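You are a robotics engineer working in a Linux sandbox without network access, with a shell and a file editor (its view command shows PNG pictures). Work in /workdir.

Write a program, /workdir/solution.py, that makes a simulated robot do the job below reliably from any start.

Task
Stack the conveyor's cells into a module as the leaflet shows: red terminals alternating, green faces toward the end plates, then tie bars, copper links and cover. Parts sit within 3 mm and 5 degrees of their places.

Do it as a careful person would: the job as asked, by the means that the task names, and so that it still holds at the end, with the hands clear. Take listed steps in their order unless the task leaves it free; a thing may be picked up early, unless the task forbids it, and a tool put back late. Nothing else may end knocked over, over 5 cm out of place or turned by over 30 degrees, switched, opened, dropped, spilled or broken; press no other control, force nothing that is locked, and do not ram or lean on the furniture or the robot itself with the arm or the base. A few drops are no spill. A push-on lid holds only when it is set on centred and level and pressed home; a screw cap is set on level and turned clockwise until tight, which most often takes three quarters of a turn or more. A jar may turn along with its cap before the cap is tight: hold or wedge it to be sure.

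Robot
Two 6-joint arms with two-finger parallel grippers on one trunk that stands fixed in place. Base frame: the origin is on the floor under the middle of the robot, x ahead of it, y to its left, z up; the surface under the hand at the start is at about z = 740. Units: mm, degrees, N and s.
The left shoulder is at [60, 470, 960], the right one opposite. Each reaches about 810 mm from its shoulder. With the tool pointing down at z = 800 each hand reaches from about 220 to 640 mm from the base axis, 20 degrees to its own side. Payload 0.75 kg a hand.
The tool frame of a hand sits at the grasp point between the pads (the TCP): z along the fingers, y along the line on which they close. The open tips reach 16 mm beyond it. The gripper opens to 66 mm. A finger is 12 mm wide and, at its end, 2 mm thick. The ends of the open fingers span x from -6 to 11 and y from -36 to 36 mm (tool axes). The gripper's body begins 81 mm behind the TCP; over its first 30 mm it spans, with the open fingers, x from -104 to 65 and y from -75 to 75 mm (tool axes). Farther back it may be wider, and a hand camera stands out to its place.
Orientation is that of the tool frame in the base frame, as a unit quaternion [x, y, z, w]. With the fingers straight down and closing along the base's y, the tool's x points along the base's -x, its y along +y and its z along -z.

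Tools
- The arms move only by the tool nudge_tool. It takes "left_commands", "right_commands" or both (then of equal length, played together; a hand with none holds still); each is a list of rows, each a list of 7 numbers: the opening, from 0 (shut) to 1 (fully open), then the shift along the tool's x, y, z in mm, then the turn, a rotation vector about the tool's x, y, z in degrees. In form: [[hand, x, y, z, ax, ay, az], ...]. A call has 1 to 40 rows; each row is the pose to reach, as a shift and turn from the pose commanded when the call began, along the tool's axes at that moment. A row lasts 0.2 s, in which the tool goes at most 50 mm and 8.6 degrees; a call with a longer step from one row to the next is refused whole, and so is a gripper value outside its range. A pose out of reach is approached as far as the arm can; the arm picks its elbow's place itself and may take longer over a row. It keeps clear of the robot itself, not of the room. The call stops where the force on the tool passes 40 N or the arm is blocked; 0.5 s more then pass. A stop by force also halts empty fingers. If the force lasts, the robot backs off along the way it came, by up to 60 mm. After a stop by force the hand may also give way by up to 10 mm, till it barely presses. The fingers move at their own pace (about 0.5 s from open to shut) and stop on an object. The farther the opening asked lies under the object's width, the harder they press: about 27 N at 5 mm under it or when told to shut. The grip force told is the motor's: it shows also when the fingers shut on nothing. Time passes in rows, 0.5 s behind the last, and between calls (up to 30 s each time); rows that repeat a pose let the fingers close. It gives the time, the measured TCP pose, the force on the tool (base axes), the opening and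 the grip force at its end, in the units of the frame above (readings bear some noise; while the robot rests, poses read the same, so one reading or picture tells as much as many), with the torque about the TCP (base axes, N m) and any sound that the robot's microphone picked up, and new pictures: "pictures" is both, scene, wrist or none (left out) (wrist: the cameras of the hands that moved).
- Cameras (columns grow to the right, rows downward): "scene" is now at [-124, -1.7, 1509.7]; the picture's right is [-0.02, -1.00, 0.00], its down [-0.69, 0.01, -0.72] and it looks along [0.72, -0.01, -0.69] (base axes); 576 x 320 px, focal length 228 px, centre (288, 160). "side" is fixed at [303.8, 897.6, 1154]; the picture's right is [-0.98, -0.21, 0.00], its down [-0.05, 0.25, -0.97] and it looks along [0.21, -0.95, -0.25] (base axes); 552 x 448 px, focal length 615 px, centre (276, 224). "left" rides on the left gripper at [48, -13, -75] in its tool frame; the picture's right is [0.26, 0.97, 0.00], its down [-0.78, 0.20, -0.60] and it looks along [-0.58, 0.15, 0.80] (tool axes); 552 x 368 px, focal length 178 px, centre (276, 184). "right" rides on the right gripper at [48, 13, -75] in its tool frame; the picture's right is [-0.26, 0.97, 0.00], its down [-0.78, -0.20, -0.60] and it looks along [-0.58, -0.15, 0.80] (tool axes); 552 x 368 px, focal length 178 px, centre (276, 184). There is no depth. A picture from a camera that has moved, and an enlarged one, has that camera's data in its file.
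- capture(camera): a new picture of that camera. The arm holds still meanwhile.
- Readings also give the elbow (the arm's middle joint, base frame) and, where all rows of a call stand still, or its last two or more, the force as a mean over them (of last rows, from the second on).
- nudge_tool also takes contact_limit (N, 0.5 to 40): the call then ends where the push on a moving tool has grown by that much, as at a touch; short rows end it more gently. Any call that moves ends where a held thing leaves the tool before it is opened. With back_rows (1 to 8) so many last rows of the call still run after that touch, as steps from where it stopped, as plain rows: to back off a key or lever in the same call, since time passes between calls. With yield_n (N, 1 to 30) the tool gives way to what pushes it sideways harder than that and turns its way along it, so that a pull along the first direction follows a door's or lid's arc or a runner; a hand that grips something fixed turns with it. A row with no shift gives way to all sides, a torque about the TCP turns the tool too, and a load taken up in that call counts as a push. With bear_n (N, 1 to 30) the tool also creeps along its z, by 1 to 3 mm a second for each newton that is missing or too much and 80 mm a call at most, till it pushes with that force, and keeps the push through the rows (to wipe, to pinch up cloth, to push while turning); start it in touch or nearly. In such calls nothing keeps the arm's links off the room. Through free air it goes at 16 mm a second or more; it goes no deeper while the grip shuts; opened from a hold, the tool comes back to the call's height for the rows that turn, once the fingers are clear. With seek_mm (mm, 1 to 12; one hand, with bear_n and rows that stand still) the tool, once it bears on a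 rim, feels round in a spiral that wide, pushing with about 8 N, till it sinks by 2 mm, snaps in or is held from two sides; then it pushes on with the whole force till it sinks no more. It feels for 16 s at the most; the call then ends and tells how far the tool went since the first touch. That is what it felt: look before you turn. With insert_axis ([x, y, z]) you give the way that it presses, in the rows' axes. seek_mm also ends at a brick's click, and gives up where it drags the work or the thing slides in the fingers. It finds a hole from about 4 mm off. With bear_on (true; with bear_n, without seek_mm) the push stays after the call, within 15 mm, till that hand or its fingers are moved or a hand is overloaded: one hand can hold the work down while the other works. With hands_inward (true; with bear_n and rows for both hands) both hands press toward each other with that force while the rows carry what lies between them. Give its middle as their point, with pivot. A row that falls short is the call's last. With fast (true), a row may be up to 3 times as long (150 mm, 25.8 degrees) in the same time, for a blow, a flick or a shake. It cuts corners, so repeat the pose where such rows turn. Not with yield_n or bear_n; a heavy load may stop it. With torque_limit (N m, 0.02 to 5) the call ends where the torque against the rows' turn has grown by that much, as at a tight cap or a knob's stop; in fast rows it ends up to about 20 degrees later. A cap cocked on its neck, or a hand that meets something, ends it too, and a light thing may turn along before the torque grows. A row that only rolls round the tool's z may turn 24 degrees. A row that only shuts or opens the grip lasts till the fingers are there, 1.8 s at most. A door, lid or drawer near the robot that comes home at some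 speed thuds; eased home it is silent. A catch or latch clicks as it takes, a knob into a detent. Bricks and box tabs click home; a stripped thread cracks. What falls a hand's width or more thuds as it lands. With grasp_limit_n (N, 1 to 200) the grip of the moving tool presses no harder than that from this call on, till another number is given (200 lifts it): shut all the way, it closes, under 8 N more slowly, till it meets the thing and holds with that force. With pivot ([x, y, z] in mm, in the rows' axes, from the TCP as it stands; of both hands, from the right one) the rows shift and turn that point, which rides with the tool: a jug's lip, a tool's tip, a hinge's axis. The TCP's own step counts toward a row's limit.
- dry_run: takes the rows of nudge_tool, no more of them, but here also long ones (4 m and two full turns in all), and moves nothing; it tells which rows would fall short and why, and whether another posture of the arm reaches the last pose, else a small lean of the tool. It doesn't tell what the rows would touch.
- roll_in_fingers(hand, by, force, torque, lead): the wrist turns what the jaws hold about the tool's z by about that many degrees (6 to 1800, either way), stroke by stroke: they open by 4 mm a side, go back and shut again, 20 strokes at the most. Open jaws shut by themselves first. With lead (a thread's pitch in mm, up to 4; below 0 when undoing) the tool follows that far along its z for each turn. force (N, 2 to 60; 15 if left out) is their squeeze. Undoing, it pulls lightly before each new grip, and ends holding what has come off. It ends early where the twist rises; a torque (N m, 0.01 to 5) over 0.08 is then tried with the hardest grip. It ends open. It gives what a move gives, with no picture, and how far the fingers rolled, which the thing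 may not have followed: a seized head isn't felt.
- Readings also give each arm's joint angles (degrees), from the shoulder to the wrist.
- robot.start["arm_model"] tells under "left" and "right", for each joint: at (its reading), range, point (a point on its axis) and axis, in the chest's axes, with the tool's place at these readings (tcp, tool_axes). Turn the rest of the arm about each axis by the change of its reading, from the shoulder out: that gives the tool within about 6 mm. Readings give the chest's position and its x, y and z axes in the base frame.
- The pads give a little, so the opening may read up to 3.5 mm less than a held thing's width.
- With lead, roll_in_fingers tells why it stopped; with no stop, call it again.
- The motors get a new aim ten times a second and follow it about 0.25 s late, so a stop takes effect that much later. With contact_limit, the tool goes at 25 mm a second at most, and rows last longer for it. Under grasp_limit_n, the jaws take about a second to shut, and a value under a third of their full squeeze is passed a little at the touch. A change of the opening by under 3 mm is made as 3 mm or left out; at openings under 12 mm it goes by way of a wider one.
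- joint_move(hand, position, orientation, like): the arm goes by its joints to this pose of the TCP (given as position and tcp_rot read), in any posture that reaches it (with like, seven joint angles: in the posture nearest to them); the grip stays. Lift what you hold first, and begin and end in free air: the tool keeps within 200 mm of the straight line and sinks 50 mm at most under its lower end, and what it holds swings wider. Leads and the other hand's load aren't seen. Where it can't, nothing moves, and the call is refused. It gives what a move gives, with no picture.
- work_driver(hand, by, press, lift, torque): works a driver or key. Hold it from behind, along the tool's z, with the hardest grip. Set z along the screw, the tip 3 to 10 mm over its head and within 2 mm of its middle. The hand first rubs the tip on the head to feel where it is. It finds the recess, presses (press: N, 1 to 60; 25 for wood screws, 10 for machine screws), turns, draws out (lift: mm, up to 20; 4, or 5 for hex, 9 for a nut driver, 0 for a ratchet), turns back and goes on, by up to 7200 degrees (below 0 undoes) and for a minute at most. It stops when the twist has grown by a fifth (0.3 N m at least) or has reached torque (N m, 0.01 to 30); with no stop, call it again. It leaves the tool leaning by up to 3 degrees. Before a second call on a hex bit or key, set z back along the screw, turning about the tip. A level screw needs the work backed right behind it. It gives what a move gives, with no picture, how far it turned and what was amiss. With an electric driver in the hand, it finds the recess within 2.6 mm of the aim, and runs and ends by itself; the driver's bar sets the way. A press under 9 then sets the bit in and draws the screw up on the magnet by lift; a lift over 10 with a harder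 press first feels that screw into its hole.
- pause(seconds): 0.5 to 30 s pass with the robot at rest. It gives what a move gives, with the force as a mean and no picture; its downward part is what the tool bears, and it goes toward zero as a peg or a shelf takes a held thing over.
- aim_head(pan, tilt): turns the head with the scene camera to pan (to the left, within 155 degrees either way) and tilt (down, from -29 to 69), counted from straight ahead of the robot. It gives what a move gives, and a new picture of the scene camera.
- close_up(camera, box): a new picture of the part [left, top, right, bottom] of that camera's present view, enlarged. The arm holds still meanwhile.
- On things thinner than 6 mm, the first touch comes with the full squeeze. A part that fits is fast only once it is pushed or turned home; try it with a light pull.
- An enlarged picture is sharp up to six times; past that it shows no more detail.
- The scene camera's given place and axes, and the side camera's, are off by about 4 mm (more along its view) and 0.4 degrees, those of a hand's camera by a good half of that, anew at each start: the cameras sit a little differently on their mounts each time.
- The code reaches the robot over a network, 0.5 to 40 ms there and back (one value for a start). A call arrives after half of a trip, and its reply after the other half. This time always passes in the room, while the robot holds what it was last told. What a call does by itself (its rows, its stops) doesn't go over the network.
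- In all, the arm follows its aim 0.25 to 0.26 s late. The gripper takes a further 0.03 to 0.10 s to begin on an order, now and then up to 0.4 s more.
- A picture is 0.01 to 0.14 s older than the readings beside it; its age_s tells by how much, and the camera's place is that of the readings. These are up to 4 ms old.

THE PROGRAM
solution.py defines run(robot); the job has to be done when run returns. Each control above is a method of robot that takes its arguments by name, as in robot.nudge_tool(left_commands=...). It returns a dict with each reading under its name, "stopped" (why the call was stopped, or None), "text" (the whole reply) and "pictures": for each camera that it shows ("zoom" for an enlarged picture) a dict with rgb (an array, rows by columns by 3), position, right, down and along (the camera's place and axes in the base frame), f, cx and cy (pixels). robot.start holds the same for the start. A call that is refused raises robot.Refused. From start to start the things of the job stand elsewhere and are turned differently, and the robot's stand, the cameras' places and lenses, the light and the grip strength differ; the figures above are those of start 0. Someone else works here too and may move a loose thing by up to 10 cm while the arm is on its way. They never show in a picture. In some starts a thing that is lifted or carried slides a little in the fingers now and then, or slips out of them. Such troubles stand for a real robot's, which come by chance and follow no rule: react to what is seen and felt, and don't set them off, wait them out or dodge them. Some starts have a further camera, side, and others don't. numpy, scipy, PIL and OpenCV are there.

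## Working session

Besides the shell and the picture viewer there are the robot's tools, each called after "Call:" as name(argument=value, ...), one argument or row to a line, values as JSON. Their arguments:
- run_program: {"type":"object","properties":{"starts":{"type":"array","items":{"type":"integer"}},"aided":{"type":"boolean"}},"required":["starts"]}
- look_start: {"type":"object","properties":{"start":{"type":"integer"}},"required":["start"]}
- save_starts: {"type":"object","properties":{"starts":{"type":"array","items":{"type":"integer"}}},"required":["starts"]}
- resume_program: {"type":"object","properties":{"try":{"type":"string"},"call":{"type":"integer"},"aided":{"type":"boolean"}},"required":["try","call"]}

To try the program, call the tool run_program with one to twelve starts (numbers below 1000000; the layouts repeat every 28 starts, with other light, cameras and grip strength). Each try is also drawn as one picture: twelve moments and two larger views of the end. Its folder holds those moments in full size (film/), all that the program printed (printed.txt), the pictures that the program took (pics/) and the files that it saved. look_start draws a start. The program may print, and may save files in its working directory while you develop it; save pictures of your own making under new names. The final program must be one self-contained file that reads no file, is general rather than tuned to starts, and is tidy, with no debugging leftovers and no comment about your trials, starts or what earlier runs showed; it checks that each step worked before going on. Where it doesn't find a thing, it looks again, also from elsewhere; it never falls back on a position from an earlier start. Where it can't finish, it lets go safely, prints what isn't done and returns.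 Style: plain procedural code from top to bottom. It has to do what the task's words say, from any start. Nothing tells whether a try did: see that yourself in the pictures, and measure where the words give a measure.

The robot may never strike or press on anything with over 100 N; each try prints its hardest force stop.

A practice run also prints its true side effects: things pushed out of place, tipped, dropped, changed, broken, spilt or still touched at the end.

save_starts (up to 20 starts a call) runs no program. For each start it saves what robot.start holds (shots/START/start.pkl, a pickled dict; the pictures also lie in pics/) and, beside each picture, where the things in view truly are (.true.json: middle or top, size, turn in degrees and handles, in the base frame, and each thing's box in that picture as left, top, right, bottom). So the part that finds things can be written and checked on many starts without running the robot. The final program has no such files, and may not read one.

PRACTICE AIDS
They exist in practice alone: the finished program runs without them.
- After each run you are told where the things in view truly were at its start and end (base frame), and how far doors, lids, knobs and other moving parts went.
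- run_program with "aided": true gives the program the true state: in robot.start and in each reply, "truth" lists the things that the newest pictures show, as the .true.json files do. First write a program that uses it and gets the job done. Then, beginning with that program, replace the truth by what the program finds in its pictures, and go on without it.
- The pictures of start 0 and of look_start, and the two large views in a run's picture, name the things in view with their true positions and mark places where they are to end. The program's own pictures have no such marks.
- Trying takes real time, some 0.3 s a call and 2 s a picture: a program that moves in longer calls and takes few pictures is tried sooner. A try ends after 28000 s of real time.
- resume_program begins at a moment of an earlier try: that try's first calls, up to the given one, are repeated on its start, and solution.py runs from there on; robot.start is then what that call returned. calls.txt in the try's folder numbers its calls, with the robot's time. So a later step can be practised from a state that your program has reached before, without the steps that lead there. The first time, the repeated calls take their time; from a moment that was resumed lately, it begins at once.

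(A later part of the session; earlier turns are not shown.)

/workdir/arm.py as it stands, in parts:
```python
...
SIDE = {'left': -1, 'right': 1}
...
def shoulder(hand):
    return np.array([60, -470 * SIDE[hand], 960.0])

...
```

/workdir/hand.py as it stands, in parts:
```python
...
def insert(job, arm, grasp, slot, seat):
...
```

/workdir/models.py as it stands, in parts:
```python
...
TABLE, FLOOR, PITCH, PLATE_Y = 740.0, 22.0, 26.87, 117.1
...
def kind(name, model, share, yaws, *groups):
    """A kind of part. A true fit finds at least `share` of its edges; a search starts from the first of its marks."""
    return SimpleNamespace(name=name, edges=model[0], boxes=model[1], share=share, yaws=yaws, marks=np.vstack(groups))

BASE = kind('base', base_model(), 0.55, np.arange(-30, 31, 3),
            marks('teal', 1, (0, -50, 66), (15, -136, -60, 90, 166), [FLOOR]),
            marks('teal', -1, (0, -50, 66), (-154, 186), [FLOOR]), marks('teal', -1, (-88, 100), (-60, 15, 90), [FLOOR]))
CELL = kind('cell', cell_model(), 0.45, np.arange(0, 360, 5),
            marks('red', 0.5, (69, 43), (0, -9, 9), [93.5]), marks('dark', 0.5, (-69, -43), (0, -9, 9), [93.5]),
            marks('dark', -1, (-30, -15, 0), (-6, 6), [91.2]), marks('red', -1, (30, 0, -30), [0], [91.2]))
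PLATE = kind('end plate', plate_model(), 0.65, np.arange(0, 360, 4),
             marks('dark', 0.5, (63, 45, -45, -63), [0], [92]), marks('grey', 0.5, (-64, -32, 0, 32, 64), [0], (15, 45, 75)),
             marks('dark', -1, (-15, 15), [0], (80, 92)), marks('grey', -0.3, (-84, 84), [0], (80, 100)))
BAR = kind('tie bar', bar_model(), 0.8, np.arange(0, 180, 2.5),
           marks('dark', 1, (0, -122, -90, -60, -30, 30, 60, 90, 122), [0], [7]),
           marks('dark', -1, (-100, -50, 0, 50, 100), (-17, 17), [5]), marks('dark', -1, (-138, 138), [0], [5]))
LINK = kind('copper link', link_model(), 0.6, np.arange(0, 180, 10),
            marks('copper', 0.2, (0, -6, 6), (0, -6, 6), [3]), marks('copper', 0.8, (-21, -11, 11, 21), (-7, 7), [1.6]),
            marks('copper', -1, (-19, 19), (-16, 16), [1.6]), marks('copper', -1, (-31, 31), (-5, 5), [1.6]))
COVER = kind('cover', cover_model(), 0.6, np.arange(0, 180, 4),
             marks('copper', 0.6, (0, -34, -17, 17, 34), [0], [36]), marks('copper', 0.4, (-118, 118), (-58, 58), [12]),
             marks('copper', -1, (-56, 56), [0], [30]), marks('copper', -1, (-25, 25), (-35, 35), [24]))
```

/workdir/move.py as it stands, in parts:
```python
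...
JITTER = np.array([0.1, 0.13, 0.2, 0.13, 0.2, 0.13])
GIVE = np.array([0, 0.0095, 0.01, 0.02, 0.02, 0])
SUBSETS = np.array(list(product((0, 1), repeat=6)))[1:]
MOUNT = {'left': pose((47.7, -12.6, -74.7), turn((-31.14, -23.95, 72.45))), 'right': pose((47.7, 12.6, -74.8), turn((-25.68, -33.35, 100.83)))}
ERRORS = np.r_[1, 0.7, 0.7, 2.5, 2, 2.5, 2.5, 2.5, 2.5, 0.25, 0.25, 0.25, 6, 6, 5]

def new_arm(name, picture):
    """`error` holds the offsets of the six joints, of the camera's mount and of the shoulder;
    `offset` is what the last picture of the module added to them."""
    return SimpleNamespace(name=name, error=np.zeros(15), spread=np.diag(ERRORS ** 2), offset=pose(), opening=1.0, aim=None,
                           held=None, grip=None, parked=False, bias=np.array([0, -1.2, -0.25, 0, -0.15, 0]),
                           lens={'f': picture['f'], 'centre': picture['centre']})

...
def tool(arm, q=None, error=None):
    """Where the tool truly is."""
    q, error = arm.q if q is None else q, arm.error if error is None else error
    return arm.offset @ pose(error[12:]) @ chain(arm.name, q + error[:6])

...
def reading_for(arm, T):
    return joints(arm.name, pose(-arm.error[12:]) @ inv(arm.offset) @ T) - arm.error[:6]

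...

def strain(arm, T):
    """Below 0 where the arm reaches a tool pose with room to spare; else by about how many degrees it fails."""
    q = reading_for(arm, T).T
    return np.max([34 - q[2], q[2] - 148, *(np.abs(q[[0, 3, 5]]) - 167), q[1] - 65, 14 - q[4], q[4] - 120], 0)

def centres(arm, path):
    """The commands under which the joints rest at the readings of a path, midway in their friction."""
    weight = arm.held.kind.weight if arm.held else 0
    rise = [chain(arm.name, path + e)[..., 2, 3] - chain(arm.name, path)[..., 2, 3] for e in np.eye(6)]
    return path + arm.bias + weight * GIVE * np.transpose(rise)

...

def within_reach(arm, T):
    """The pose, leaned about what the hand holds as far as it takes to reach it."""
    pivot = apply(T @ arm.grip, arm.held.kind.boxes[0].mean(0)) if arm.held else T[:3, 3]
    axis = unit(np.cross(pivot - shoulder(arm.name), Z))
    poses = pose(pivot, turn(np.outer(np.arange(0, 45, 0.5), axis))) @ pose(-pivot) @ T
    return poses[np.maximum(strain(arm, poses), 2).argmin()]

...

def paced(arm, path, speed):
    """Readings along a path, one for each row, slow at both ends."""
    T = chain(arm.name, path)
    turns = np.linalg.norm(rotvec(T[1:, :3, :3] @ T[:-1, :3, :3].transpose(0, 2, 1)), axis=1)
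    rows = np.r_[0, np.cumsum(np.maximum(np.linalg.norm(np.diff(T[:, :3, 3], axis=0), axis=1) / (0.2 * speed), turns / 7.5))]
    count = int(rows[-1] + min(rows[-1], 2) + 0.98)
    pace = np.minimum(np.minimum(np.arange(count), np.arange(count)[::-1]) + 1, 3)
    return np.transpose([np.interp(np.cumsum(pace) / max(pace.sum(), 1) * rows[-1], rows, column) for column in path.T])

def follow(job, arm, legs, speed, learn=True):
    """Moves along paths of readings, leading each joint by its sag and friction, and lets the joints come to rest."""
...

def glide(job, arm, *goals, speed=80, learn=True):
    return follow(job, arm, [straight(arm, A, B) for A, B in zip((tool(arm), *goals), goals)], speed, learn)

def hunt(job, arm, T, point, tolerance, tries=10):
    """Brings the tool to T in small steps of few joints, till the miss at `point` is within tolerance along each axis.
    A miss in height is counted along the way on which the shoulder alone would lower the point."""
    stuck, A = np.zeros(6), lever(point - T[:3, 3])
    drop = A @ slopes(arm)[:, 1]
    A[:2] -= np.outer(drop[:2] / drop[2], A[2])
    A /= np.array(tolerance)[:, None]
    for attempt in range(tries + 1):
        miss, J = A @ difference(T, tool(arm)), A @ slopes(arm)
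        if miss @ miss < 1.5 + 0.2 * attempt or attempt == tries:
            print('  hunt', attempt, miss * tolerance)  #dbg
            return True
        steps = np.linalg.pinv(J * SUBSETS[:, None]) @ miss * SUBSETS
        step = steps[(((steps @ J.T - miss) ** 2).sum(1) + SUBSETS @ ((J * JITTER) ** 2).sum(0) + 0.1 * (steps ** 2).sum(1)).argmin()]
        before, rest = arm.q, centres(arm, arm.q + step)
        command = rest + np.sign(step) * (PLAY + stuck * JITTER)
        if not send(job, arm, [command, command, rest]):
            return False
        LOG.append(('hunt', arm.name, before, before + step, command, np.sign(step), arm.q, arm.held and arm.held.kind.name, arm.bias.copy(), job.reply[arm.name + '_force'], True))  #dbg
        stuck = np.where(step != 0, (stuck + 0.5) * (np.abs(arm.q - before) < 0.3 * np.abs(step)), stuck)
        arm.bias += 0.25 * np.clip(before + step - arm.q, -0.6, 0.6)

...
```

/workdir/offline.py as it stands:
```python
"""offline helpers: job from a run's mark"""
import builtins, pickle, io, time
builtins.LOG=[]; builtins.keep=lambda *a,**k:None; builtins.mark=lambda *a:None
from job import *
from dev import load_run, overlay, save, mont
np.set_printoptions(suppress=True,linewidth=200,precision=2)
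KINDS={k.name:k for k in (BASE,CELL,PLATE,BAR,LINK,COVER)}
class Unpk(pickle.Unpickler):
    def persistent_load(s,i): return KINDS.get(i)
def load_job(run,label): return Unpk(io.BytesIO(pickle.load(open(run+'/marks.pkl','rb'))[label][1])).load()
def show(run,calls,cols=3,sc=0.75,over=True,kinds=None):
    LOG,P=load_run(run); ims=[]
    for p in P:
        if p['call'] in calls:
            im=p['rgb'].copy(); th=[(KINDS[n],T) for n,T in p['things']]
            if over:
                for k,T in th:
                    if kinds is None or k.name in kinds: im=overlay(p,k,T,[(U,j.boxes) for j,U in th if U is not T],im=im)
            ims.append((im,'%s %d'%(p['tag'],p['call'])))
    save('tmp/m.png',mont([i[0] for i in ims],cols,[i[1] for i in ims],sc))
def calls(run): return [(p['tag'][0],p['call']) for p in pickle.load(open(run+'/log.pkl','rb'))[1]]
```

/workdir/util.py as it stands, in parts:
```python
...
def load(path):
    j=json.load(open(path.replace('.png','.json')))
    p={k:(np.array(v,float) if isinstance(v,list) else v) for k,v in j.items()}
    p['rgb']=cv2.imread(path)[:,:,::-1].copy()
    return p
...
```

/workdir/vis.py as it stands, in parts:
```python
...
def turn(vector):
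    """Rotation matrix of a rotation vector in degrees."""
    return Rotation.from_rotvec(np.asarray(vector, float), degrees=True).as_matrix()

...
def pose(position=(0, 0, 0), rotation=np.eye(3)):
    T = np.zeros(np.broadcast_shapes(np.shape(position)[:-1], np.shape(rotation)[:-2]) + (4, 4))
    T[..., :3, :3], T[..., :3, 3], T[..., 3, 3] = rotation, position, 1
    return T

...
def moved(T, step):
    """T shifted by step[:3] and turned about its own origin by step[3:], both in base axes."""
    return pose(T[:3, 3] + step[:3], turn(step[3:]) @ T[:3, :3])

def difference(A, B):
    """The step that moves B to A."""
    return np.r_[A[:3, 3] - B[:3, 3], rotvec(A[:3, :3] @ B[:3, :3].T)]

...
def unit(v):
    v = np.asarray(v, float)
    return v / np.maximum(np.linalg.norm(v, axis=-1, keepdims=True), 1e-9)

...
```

View /workdir/start0/pics/000_scene.png

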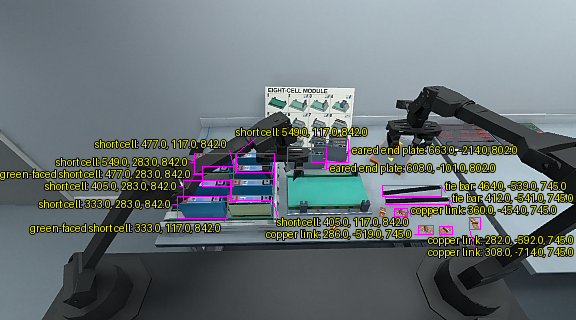

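View /workdir/start0/pics/000_side.png

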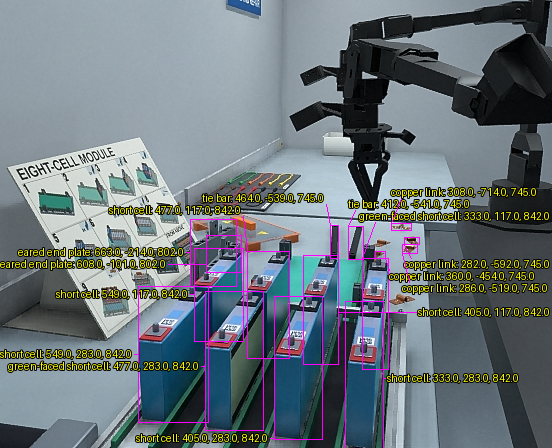

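```bash
cd /workdir && ls shots/0 shots/0/pics && python3 - <<'E'
import json,glob
t=json.load(open(glob.glob('shots/0/pics/*scene.true.json')[0]))
print(json.dumps(t)[:1500])
E
cat dev.py | head -70
```

```text
shots/0:
pics
start.pkl

shots/0/pics:
000_left.json
000_left.png
000_left.true.json
000_right.json
000_right.png
000_right.true.json
000_scene.json
000_scene.png
000_scene.true.json
000_side.json
000_side.png
000_side.true.json
{"time_s": 0.0, "things": [{"name": "green-faced short cell", "centre": [333.0, 117.0, 842.0], "size": [26.0, 148.0, 104.0], "yaw": -180.0, "tilt": 0, "foot_top_z": [790.0, 894.0], "box": [227, 195, 273, 217]}, {"name": "short cell", "centre": [405.0, 117.0, 842.0], "size": [26.0, 148.0, 104.0], "yaw": -180.0, "tilt": 0, "foot_top_z": [790.0, 894.0], "box": [230, 179, 273, 200]}, {"name": "short cell", "centre": [477.0, 117.0, 842.0], "size": [26.0, 148.0, 104.0], "yaw": -180.0, "tilt": 0, "foot_top_z": [790.0, 894.0], "box": [233, 165, 274, 185]}, {"name": "short cell", "centre": [549.0, 117.0, 842.0], "size": [26.0, 148.0, 104.0], "yaw": -180.0, "tilt": 0, "foot_top_z": [790.0, 894.0], "box": [236, 153, 274, 172]}, {"name": "short cell", "centre": [333.0, 283.0, 842.0], "size": [26.0, 148.0, 104.0], "yaw": -180.0, "tilt": 0, "foot_top_z": [790.0, 894.0], "box": [177, 196, 227, 218]}, {"name": "short cell", "centre": [405.0, 283.0, 842.0], "size": [26.0, 148.0, 104.0], "yaw": -180.0, "tilt": 0, "foot_top_z": [790.0, 894.0], "box": [183, 180, 231, 201]}, {"name": "short cell", "centre": [549.0, 283.0, 842.0], "size": [26.0, 148.0, 104.0], "yaw": -180.0, "tilt": 0, "foot_top_z": [790.0, 894.0], "box": [194, 153, 235, 173]}, {"name": "green-faced short cell", "centre": [477.0, 283.0, 842.0], "size": [26.0, 148.0, 104.0], "yaw": -180.0, "tilt":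 0, "foot_top_z": [790.0, 894.0], "box": [202, 166, 233, 186]}, {"name": "eared end plate", "centre": [663.0, -214.0, 802.0], "size": [18
from vis import *
from util import load, save, mont
import pickle, glob
from scipy.optimize import least_squares
np.set_printoptions(suppress=True,linewidth=200,precision=2)
def overlay(pic,model,T,others=(),sc=1,im=None,vis=visible_edges):
    idx,uv,n,J=vis(pic,model.edges,T,[(T,model.boxes),*others])
    if im is None: im=cv2.resize(pic['rgb'],None,fx=sc,fy=sc,interpolation=cv2.INTER_CUBIC)
    if len(idx)==0: return im
    h,pl=peaks(edge_strength(pic,uv,n,model.edges[idx,15:18],5))
    ok=((h>0)&(abs(pl)<1.2)).any(1)
    for p,o in zip(uv,ok):
        cv2.circle(im,tuple(((p+0.5)*sc*16-8).astype(int)),18,(255,255,0) if o else (255,0,255),-1,cv2.LINE_AA,4)
    return im
def refine(build,par,views,fixed=(),iters=4,psig=3.0,widths=(3,2,1.3,1.0)):
    """views: list of [pics,T,guess,cov]; refines the model dimensions and the poses together"""
    par=dict(par); free=[k for k in par if k not in fixed]; p0=dict(par)
    for it in range(iters):
        width=widths[min(it,len(widths)-1)]
        e,b=build(**par); D=[]
        for k in free:
            q=dict(par); q[k]+=1e-3; e2=build(**q)[0]
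            if e2.shape!=e.shape: q[k]-=2e-3; D.append((e[:,:3]-build(**q)[0][:,:3])/1e-3)
            else: D.append((e2[:,:3]-e[:,:3])/1e-3)
        D=np.array(D); n=len(free); N=n+6*len(views); H=np.zeros((N,N)); g=np.zeros(N); rs=[]
        H[:n,:n]+=np.eye(n)/psig**2; g[:n]+=np.array([p0[k]-par[k] for k in free])/psig**2
        for i,v in enumerate(views):
            pics,T,guess,cov=v; sl=slice(n+6*i,n+6*i+6); pr=np.linalg.inv(cov); H[sl,sl]+=pr; g[sl]+=pr@difference(guess,T)
            for pic in pics:
                idx,uv,nr,J=visible_edges(pic,e,T,[(T,b)])
                if not len(idx): continue
                h,pl=peaks(edge_strength(pic,uv,nr,e[idx,15:18],12)); m=h**2*np.exp(-.5*(pl/width)**2); j=m.argmax(1); r=np.arange(len(j))
                w=m[r,j]*e[idx,18]*2; A=np.zeros((len(j),N)); A[:,sl]=J; A[:,:n]=np.einsum('nc,knc->nk',J[:,:3]@T[:3,:3],D[:,idx])
                H+=(A.T*w)@A; g+=(A.T*w)@pl[r,j]; rs.append(pl[r,j][w>0.1])
        x=np.linalg.solve(H,g)
        for k,d in zip(free,x): par[k]+=d
        for i,v in enumerate(views): v[1]=moved(v[1],x[n+6*i:][:6])
    sd=np.sqrt(np.diag(np.linalg.inv(H)))[:n]
    print(' '.join('%s=%.2f(%.2f)'%(k,par[k],s) for k,s in zip(free,sd)),'rms %.2f'%np.sqrt(np.mean(np.concatenate(rs)**2)))
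    return par
def camcov(pic,T,s=5,a=2.5):
    A=lever(T[:3,3]-pic['pose'][:3,3]); return A@spread(s,a)@A.T
def darkmask(pic):
    g=pic['smooth'].max(2)<62
    g=cv2.morphologyEx(g.astype(np.uint8),cv2.MORPH_OPEN,np.ones((9,9)))
    n,l=cv2.connectedComponents(g); keep=set(l[-1])-{0}
    return cv2.dilate(np.isin(l,list(keep)).astype(np.uint8),np.ones((7,7)))>0
def groups(L,tag):
    G=[]
    for l in L:
        if l[0]!=tag: continue
        p=as_picture(l[3])
        if p['f']<179: G.append([p])
        else: G[-1].append(p)
    return G
def load_run(run):
    LOG,PICS=pickle.load(open(run+'/log.pkl','rb'))
    for p in PICS:
        p['rgb']=cv2.imdecode(p['png'],1); p['smooth']=cv2.GaussianBlur(p['rgb'].astype(np.float32),(0,0),0.8)
        if p['maskpng'] is not None: p['mask']=cv2.imdecode(p['maskpng'],0)>0
    return LOG,PICS
```

```bash
cd /workdir && cat > fake.py <<'E'
"""job from the truth of shots/S"""
from offline import *
import json,glob
def fake(s):
    th={}
    for f in sorted(glob.glob('shots/%d/pics/*.true.json'%s)):
        for t in json.load(open(f))['things']: th[(t['name'],*t['centre'])]=t
    lens={'f':178,'centre':np.array([275.5,183.5])}
    job=SimpleNamespace(arms=[new_arm(h,lens) for h in SIDE],things=[],stack=[])
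    for t in th.values():
        n=t['name']; k=CELL if 'cell' in n else PLATE if 'plate' in n else BAR if 'bar' in n else LINK if 'link' in n else COVER if 'cover' in n else None
        if k is None: continue
        yaw=t['yaw']+(90 if t['size'][0]<t['size'][1] else 0)+(180 if k is CELL else 0)
        job.things.append(SimpleNamespace(kind=k,pose=pose((*t['centre'][:2],t['foot_top_z'][0]),turn(yaw*Z)),fixed=False,green=('green' in n) if k is CELL else None))
    c=np.array([t.pose[:3,3] for t in job.things if t.kind is CELL]); cx,cy=np.median(c[:,0])-108,np.sort(c[:,1])[1]
    job.base=SimpleNamespace(kind=BASE,pose=pose((cx+121.7,cy-308.2,TABLE)),fixed=True,green=None); job.things.insert(0,job.base)
    return job
if __name__=='__main__':
  for s in range(28):
    j=fake(s); b=j.base.pose[:2,3]; out='%2d base %4.0f %4.0f '%(s,*b)
    for t in j.things:
        if t.kind is PLATE:
            p=t.pose[:2,3]; yaw=np.degrees(np.arctan2(t.pose[1,0],t.pose[0,0]))%180
            out+='| %4.0f %4.0f yaw %3.0f '%(*p,yaw)
            for h in SIDE:
                d=p-shoulder(h)[:2]; out+='%s r%3.0f a%4.0f '%(h[0],np.hypot(*d),(np.degrees(np.arctan2(d[1],d[0]))-yaw+90)%180-90) if np.hypot(*d)<800 else ' '*13
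    print(out,sum(t.kind is COVER for t in j.things))
E
python3 fake.py; head -30 runs/018_start3/out.txt
```

```text
 0 base  455 -191 |  663 -214 yaw  78              r r655 a -55 |  608 -101 yaw  90 l r791 a  44 r r661 a -56  0
 1 base  455 -141 |  655 -165 yaw  90              r r669 a -63 |  590  -58 yaw  95 l r748 a  40 r r671 a -57  0
 2 base  455 -291 |  598 -389 yaw  90              r r544 a -81 |  656 -202 yaw  68              r r653 a -44  0
 3 base  455 -241 |  610 -333 yaw  92              r r567 a -78 |  672 -174 yaw 102              r r680 a -76  0
 4 base  455  -41 |  664 -132 yaw  98              r r692 a -69 |  643   83 yaw  86 l r700 a  60               0
 5 base  455 -241 |  661 -292 yaw  79              r r627 a -63 |  598 -120 yaw  88 l r798 a  44 r r642 a -55  0
 6 base  455  -91 |  667 -129 yaw  90              r r696 a -61 |  601  -31 yaw 102 l r737 a  35 r r697 a -63  0
 7 base  455  -91 |  613 -184 yaw  84              r r623 a -57 |  611   41 yaw 117 l r698 a  25 r r751 a -74  0
 8 base  455 -141 |  637 -251 yaw  76              r r617 a -55 |  648  -44 yaw 100 l r781 a  39 r r726 a -64  0
 9 base  455 -191 |  651 -258 yaw  92              r r628 a -72 |  618  -31 yaw  90 l r750 a  48 r r710 a -52  0
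10 base  455 -141 |  657 -187 yaw  99              r r661 a -74 |  595  -35 yaw  83 l r736 a  54 r r690 a -44  0
11 base  455 -191 |  637 -291 yaw  65              r r604 a -48 |  621  -85 yaw 117 l r789 a  18 r r680 a -83  0
12 base  505 -291 |  661 -400 yaw 107              r r605 a  80 |  668 -153 yaw  74              r r686 a -46  0
13 base  455  -41 |  655  -98 yaw  98              r r702 a -66 |  634  103 yaw  88 l r681 a  59               0
14 base  455 -191 |  677 -246 yaw  82              r r656 a -62 |  602  -70 yaw 100 l r765 a  35 r r674 a -64  0
15 base  455 -141 |  644 -226 yaw  66              r r633 a -43 |  636  -20 yaw  74 l r756 a  66 r r731 a -36  0
16 base  505 -191 |  712 -277 yaw  90              r r680 a -74 |  653 -136 yaw  95              r r681 a -66  0
17 base  455 -141 |  647 -233 yaw  91              r r633 a -69 |  620  -32 yaw  93 l r752 a  45 r r711 a -55  0
18 base  455 -191 |  661 -238 yaw  77              r r644 a -56 |  597  -85 yaw  96 l r772 a  38 r r661 a -60  0
19 base  505 -241 |  697 -340 yaw  83              r r650 a -71 |  703 -131 yaw  69              r r727 a -41  0
20 base  455 -241 |  594 -326 yaw  82              r r553 a -67 |  678 -221 yaw 110              r r666 a -88  0
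21 base  455 -141 |  672 -150 yaw  87              r r691 a -59 |  625    3 yaw  93 l r733 a  47 r r737 a -53  0
22 base  505 -241 |  645 -329 yaw  85              r r602 a -71 |  666 -142 yaw 108              r r689 a -80  0
23 base  455 -141 |  658 -234 yaw  97              r r643 a -75 |  619  -42 yaw  78 l r758 a  60 r r704 a -41  0
24 base  455 -141 |  658 -207 yaw  80              r r653 a -56 |  650  -21 yaw  74 l r768 a  66 r r741 a -37  0
25 base  455 -191 |  612 -302 yaw 100              r r577 a -83 |  614  -61 yaw  79 l r767 a  57 r r689 a -43  0
26 base  505 -241 |  714 -287 yaw  99              r r679 a -83 |  683  -90 yaw  83              r r730 a -52  0
27 base  505 -191 |  708 -285 yaw  90              r r674 a -74 |  669  -73 yaw 101              r r727 a -68  0
== start call 0 t 0
cell 8
end plate 2
cover 1
tie bar 2
copper link 6
table [[-193.0, -557.0], [243.0, 175.0]] green [np.False_, np.False_, np.False_, np.False_, np.True_, np.False_, np.False_, np.True_]
  travel left 1 117
  left 0.82 [-11.5  -1.5   3.6  -1.6   3.1   0.7]
  travel left 1 110
  left 0.8 [-0.2  0.4  0.2 -0.1 -0.1 -0.3]
  travel left 1 98
  left 0.82 [ 1.8 -0.8  1.3  0.1 -0.2  0. ]
  travel left 1 65
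  left 0.83 [-1.6 -0.6 -0.6 -0.1  0.3 -0.1]
  travel left 1 68
  left 0.76 [ 0.3  2.3 -1.7 -0.  -0.   0.2]
  travel left 1 86
  left 0.81 [-0.1 -0.7  0.4 -0.4  0.3 -0.3]
  travel left 1 80
  left 0.8 [-1.8 -1.  -0.5 -0.1 -0.  -0. ]
  travel left 1 114
  left 0.83 [-0.1 -0.8  0.1 -0.5  0.2 -0. ]
[ 0.54  0.17 -0.07 -2.89 -1.5  -0.19 -0.57 -0.79  2.5  -0.23  0.05  0.01 -8.41 -5.73  0.17] 1.3864877150167794
  travel left 1 156
  travel right 1 167
  right 0.77 [13.7 -0.4  3.2 -1.1 -3.5  0.1]
  travel right 1 145
  right 0.78 [-2.1  4.5  1.6 -0.1  0.2  0. ]
  travel right 1 133
```

```bash
cd /workdir && python3 - <<'E'
from offline import *
LOG,_=pickle.load(open('runs/021_start3/log.pkl','rb'))
def rr(q):
    a,b,c=np.radians([q[1],q[1]+q[2],q[1]+q[2]+q[4]]); e=306*np.sin(a+np.radians(11.3)); w=e+300*np.sin(b); return e,w,w+200*np.sin(c)
for l in LOG:
    if l[0]=='probe':
        _,j,d,b,q,tau=l; e,w,t=rr(b)
        print(j,d,b[[1,2,4]].round(1),(q-b)[[1,2,4]].round(1),tau[[1,2,4]].round(1),'r %.0f %.0f %.0f'%(e,w,t),'own %.1f tot %.1f'%(.00785*e+.00873*w+.00284*t,.00785*e+.00873*w+.01014*t))
E
grep '>>' runs/021_start3/out.txt | head -5; ls runs | tail -20
```

```text
1 4 [15.3 84.7 80. ] [ 4.  -0.1  0.1] [2.4 2.  0.3] r 137 432 432 own 6.1 tot 9.2
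1 -4 [19.4 84.7 80.3] [-3.8  0.1 -0.1] [ 3.5  1.6 -0.6] r 156 447 432 own 6.4 tot 9.5
1 4 [15.5 85.1 50.2] [ 4.   0.1 -0.1] [2.7 2.2 0.7] r 138 433 530 own 6.4 tot 10.2
1 -4 [19.5 85.2 50.2] [-3.6  0.   0.2] [4.5 2.4 0.2] r 157 447 532 own 6.6 tot 10.5
1 4 [15.6 85.1 25.3] [ 4.1 -0.  -0. ] [3.6 3.2 1.3] r 139 433 595 own 6.6 tot 10.9
1 -4 [19.8 85.1 25.5] [-3.3  0.   0.3] [5.3 3.1 0.9] r 158 448 601 own 6.9 tot 11.2
2 -4 [16.5 85.  26. ] [ 0.  -4.   0.1] [4.9 4.9 2. ] r 143 437 595 own 6.6 tot 11.0
4 -4 [16.5 80.9 26.4] [ 0.  -0.  -3.2] [4.6 4.5 2. ] r 143 440 607 own 6.7 tot 11.1
1 4 [25.4 74.6 80.4] [ 3.9 -0.   0.1] [2.2 1.3 0.1] r 183 478 477 own 7.0 tot 10.5
1 -4 [29.3 74.6 80.4] [-3.6  0.1 -0.2] [ 4.5  1.8 -0.9] r 199 490 475 own 7.2 tot 10.7
1 4 [25.6 75.1 50.1] [4.1 0.  0.1] [3.7 2.9 1. ] r 184 479 576 own 7.3 tot 11.5
1 -4 [29.7 75.1 50.5] [-0.1 -0.   0.1] [ 7.1  0.7 -1.8] r 201 491 574 own 7.5 tot 11.7
1 4 [29.  75.1 25.1] [ 4.4 -0.1  0.3] [3.8 3.5 1.5] r 198 489 644 own 7.7 tot 12.4
1 -4 [33.4 75.1 25.7] [ 0.  -0.1  0.3] [ 7.6  1.4 -0.4] r 215 500 643 own 7.9 tot 12.6
2 -4 [33.3 75.1 26.2] [ 0.1 -4.1  0.5] [4.6 4.3 1.8] r 215 500 642 own 7.9 tot 12.6
4 -4 [33.4 71.  26.6] [ 0.1 -0.1 -3.5] [4.8 3.4 1.4] r 215 506 657 own 8.0 tot 12.8
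1 4 [ 33.2  61.8 105. ] [ 4.1  0.  -0.1] [2.7 1.8 0. ] r 215 513 445 own 7.4 tot 10.7
1 -4 [ 37.4  61.6 104.8] [-3.3  0.2 -0.3] [ 3.8  1.1 -1.3] r 230 526 445 own 7.7 tot 10.9
1 4 [33.9 62.2 85. ] [ 4.4 -0.2  0.2] [3.5 3.  0.9] r 217 515 512 own 7.7 tot 11.4
1 -4 [38.3 61.9 85.2] [-0.2  0.1 -0.3] [ 5.  -1.3 -3.7] r 233 528 509 own 7.9 tot 11.6
1 4 [34.2 62.  65. ] [ 4.1  0.2 -0.2] [3.3 2.3 0.7] r 218 516 581 own 7.9 tot 12.1
1 -4 [38.3 62.2 65. ] [ 0.1 -0.2  0.3] [ 6.6  1.4 -1.7] r 233 528 578 own 8.1 tot 12.3
1 4 [38.3 62.4 45.4] [ 3.3 -0.4  0.2] [5.3 5.  2.2] r 233 528 639 own 8.3 tot 12.9
1 -4 [41.6 61.  46.2] [ 0.  -0.3  0.4] [3.4 1.9 0.4] r 244 537 640 own 8.4 tot 13.1
1 4 [41.7 61.8 38.1] [ 3.1 -0.3  0.4] [5.  4.7 2.2] r 244 536 660 own 8.5 tot 13.3
1 -4 [44.9 61.2 38.6] [-0.  -0.6  0.1] [ 8.9  2.2 -0.9] r 254 543 658 own 8.6 tot 13.4
2 -4 [44.8 60.3 38.8] [ 0.2 -5.   0.4] [6.3 4.5 1.6] r 254 544 662 own 8.6 tot 13.4
4 -4 [45.  54.7 39.5] [ 0.  -0.9 -3.2] [5.9 4.2 1.7] r 255 550 681 own 8.7 tot 13.7
1 4 [ 41.   48.9 118.2] [ 3.  -0.4 -0.2] [3.7 3.  0.6] r 242 542 448 own 7.9 tot 11.2
1 -4 [ 44.2  47.7 118.1] [-1.7  0.1 -0.5] [ 5.  -0.6 -3.8] r 252 552 452 own 8.1 tot 11.4
1 4 [ 41.7  49.3 102.8] [ 3.1 -0.6  0.1] [4.3 3.8 1.3] r 244 544 497 own 8.1 tot 11.7
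1 -4 [ 45.   47.6 103.1] [-0.1 -0.6 -0.1] [ 4.9 -1.7 -4.9] r 255 554 500 own 8.3 tot 11.9
1 4 [42.  49.  87.9] [ 3.  -0.4 -0. ] [4.3 3.4 1.2] r 245 545 549 own 8.2 tot 12.3
1 -4 [45.1 47.8 88.1] [ 0.  -0.1 -0.3] [ 2.9  1.3 -0.2] r 255 554 551 own 8.4 tot 12.4
1 4 [44.9 49.5 68.1] [ 3.5 -0.7  0.3] [5.  4.3 1.9] r 254 553 613 own 8.6 tot 13.0
1 -4 [48.4 48.3 68.7] [-0.2  0.3 -0.1] [4.  2.3 0.5] r 264 562 612 own 8.7 tot 13.2
1 4 [48.4 49.6 50.8] [ 3.2 -0.3  0.1] [5.8 5.2 2.6] r 264 561 665 own 8.9 tot 13.7
1 -4 [51.6 48.9 51. ] [ 0.3 -0.   0. ] [4.  2.8 1. ] r 272 567 663 own 9.0 tot 13.8
2 -4 [52.  48.5 51.2] [ 0.2 -4.7  0.1] [6.4 4.  1.3] r 273 568 663 own 9.0 tot 13.8
4 -4 [52.1 43.7 51.3] [ 0.  -0.4 -3.8] [6.4 4.2 1.6] r 274 572 681 own 9.1 tot 14.0
1 4 [ 48.4  42.  120.4] [ 3.  -0.2 -0.5] [3.8 3.  0.6] r 264 564 462 own 8.3 tot 11.7
1 -4 [ 51.6  41.5 119.6] [-0.3 -0.  -0.4] [ 4.8 -2.2 -5.6] r 272 572 464 own 8.4 tot 11.8
1 4 [ 49.2  42.4 102. ] [ 2.8 -0.4 -0.1] [4.1 2.9 0.7] r 266 566 519 own 8.5 tot 12.3
1 -4 [ 51.9  42.  101.6] [-0.1 -0.2 -0.3] [ 4.7 -2.8 -6.1] r 273 572 519 own 8.6 tot 12.4
1 4 [52.1 42.  87.5] [ 3.1 -0.1  0. ] [4.1 3.4 1.5] r 274 573 567 own 8.8 tot 12.9
1 -4 [55.2 41.1 88. ] [-0.1  0.3 -0.6] [2.5 1.3 0. ] r 281 579 564 own 8.9 tot 13.0
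1 4 [55.1 42.  48.5] [ 3.1  0.1 -1.4] [6.4 5.5 2.7] r 280 578 691 own 9.2 tot 14.3
1 -4 [58.2 41.6 46.3] [ 0.1  0.1 -0.6] [4.7 3.2 1.2] r 287 582 694 own 9.3 tot 14.4
2 -4 [58.5 41.9 44.9] [ 0.3 -3.8 -0.7] [7.  4.1 1.2] r 287 582 696 own 9.3 tot 14.4
4 -4 [58.7 38.2 43.5] [-0.1  0.2 -4.9] [5.7 2.4 0.2] r 287 585 713 own 9.4 tot 14.6
   >> 112 nudge_tool stopped in row 10 (left hand): the arm was blocked; the commanded pose is now the measured one
   >> 115 nudge_tool stopped in row 3 (left hand): the arm was blocked; the commanded pose is now the measured one
   >> 117 nudge_tool stopped in row 7 (left hand): the arm was blocked; the commanded pose is now the measured one
   >> 143 nudge_tool stopped in row 3 (left hand): the arm was blocked; the commanded pose is now the measured one
   >> 148 nudge_tool stopped in row 3 (left hand): the arm was blocked; the commanded pose is now the measured one
009_start2
009_start3
010_start0
010_start2
011_start0
012_start0
013_start0
014_start0
015_start0
016_start0
016_start12
016_start13
016_start26
017_start0
017_start3
018_start0
018_start3
019_start3
020_start3
021_start3
```

```bash
cd /workdir && python3 - <<'E'
from offline import *
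c=calls('runs/018_start0'); print(c)
show('runs/018_start0',[k for t,k in c if t=='l'][:6],3,0.9,False)
E
```

```text
[('s', 6), ('s', 7), ('s', 8), ('s', 9), ('l', 11), ('l', 13), ('l', 15), ('l', 17), ('l', 19), ('l', 21), ('l', 23), ('l', 25), ('r', 28), ('r', 30), ('r', 32), ('r', 34), ('r', 36), ('r', 38), ('r', 40), ('r', 43), ('r', 50), ('r', 52), ('r', 55), ('r', 66), ('r', 80), ('r', 83), ('r', 85)]
```

View /workdir/tmp/m.png

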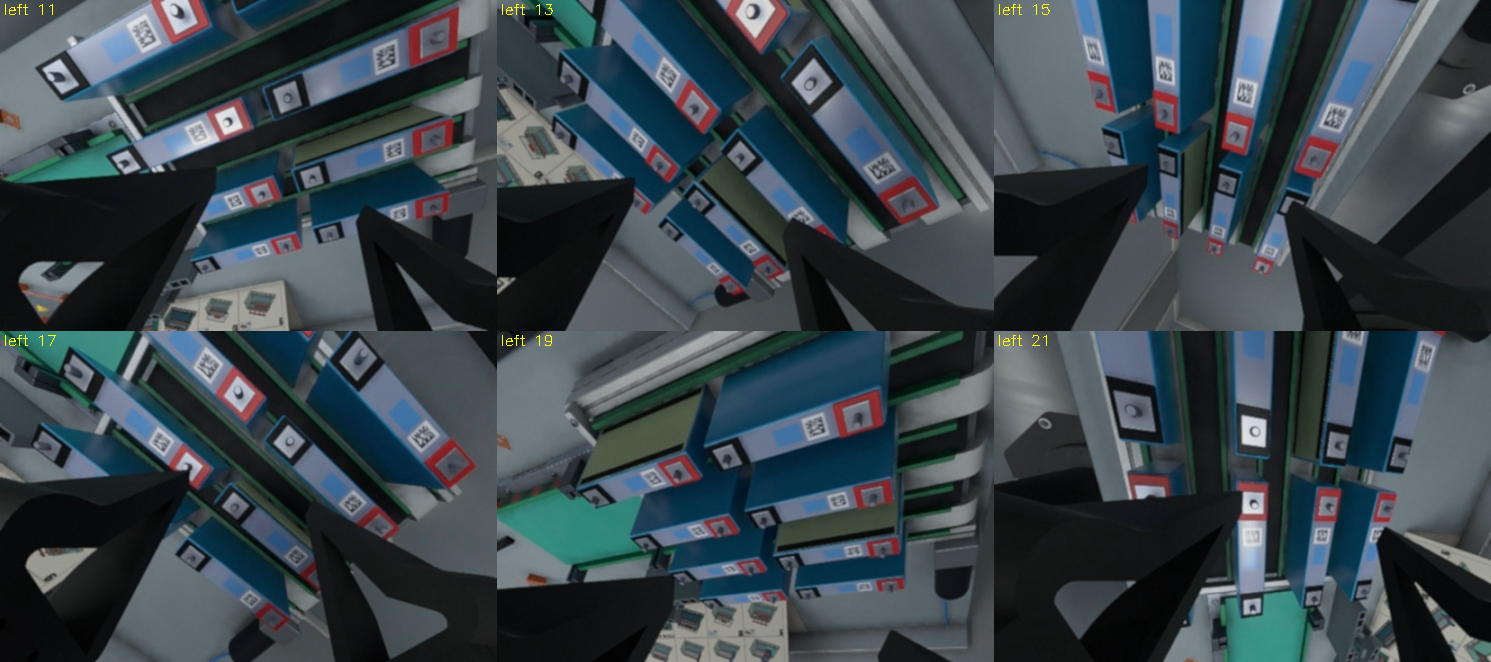

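```bash
cd /workdir
python3 - <<'E'
import re
s=open('move.py').read()
a=s.index('def strain(arm, T):'); b=s.index('def centres(')
s=s[:a]+'''def strain(q):
    """Below 0 where the joints have room to spare at these readings; else by how many degrees they lack it."""
    return np.maximum(LOWEST - q, q - HIGHEST).max(-1)

def too_heavy(arm, q, weight):
    """Whether the shoulder, which then still holds and lowers the arm, is too weak to raise it at these readings."""
    _, a, b, roll, bend, _ = np.radians(q).T
    elbow = 60 * np.cos(a) + 300 * np.sin(a)
    wrist = elbow + 300 * np.sin(a + b)
    tip = wrist + 205 * (np.cos(bend) * np.sin(a + b) + np.sin(bend) * np.cos(roll) * np.cos(a + b))
    return (7.85 * elbow + 8.73 * wrist + (2.84 + weight) * tip).T > 1000 * arm.strength

def load(arm):
    return arm.held.kind.weight if arm.held else 0

'''+s[b:]
s=s.replace('''    weight = arm.held.kind.weight if arm.held else 0
    rise =''','''    rise =''').replace('path + arm.bias + weight * GIVE','path + arm.bias + load(arm) * GIVE')
a=s.index('def within_reach('); b=s.index('def paced(')
s=s[:a]+'''def posture(arm, T, low, high):
    """Readings for a tool pose, leaned about the foot of what is held as far as the reach and the shoulder's bounds demand."""
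    pivot = (T @ arm.grip if arm.held else T)[:3, 3]
    q = reading_for(arm, pose(pivot, turn(np.outer(LEANS, unit(np.cross(pivot - shoulder(arm.name), Z))))) @ pose(-pivot) @ T)
    best = q[(np.maximum(strain(q) - 2, 0) + np.abs(np.clip(q[:, 1], low, high) - q[:, 1]) + 0.2 * np.abs(LEANS)).argmin()]
    best[1] = np.clip(best[1], low, high)
    return np.clip(best, LOWEST - 3, HIGHEST + 3)

def straight(arm, start, T, high=90):
    """Readings along the straight way from those at the start to a pose. The shoulder angle stays under `high` if it can."""
    A, path = tool(arm, start), [start]
    step = difference(T, A)
    for share in np.linspace(0, 1, int(np.linalg.norm(step[:3]) / 12) + 2)[1:]:
        low = path[-1][1] if too_heavy(arm, path[-1], load(arm)) else -90
        path.append(posture(arm, moved(A, share * step), low, max(low, high)))
    return np.array(path)

'''+s[b:]
s=s.replace('''def glide(job, arm, *goals, speed=80, learn=True):
    return follow(job, arm, [straight(arm, A, B) for A, B in zip((tool(arm), *goals), goals)], speed, learn)
''','''def glide(job, arm, *goals, speed=80, learn=True, high=90):
    legs = [[arm.q]]
    for T in goals:
        legs.append(straight(arm, legs[-1][-1], T, high))
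    return follow(job, arm, legs[1:], speed, learn)
''')
s=s.replace('''        steps = np.linalg.pinv(J * SUBSETS[:, None]) @ miss * SUBSETS
        step = steps[(((steps @ J.T - miss) ** 2).sum(1) + SUBSETS @ ((J * JITTER) ** 2).sum(0) + 0.1 * (steps ** 2).sum(1)).argmin()]
''','''        steps = np.linalg.pinv(J * SUBSETS[:, None]) @ miss * SUBSETS
        cost = ((steps @ J.T - miss) ** 2).sum(1) + SUBSETS @ ((J * JITTER) ** 2).sum(0) + 0.1 * (steps ** 2).sum(1)
        cost[(steps[:, 1] < 0) & too_heavy(arm, arm.q, load(arm)) | (strain(arm.q + steps) > max(4, strain(arm.q)))] = np.inf
        step = steps[cost.argmin()]
''')
s=s.replace("SUBSETS = np.array(list(product((0, 1), repeat=6)))[1:]\n","SUBSETS = np.array(list(product((0, 1), repeat=6)))[1:]\nLOWEST, HIGHEST, LEANS = np.array([-167, -80, 34, -167, 14, -167]), np.array([167, 65, 148, 167, 120, 167]), np.arange(-10, 45, 0.2)\n")
s=s.replace("held=None, grip=None, parked=False,","held=None, grip=None, parked=False, strength=11.0,")
open('move.py','w').write(s)
E
grep -n "strain" *.py | grep -v solution
```

```text
exp_b.py:27:            if strain(R.name,c.pose@G)<-5 and strain(R.name,lifted(c.pose@G,60))<0 and (c.pose@G)[1,0]>0 and(best is None or abs(lean)<best[0]): best=(abs(lean),G,flip,lean)
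exp_c.py:5:    g=[w for w in grasps(26.5,18,50) if w.straight and w.cost<.3 and strain(arm,home@w.hold)<0]; g.sort(key=lambda w:abs(reading_for(arm,home@w.hold)[5])); grasp=g[0]
job.py:19:        if strain(arm, poses).min() > -4:
job.py:21:        travel(job, arm, poses[(strain(arm, poses) < -4).argmax()])
move.py:43:def strain(q):
move.py:92:    best = q[(np.maximum(strain(q) - 2, 0) + np.abs(np.clip(q[:, 1], low, high) - q[:, 1]) + 0.2 * np.abs(LEANS)).argmin()]
move.py:149:        cost[(steps[:, 1] < 0) & too_heavy(arm, arm.q, load(arm)) | (strain(arm.q + steps) > max(4, strain(arm.q)))] = np.inf
plan.py:48:    worst = np.maximum(strain(arm, poses), strain(arm, lifted(poses, 25)))
```

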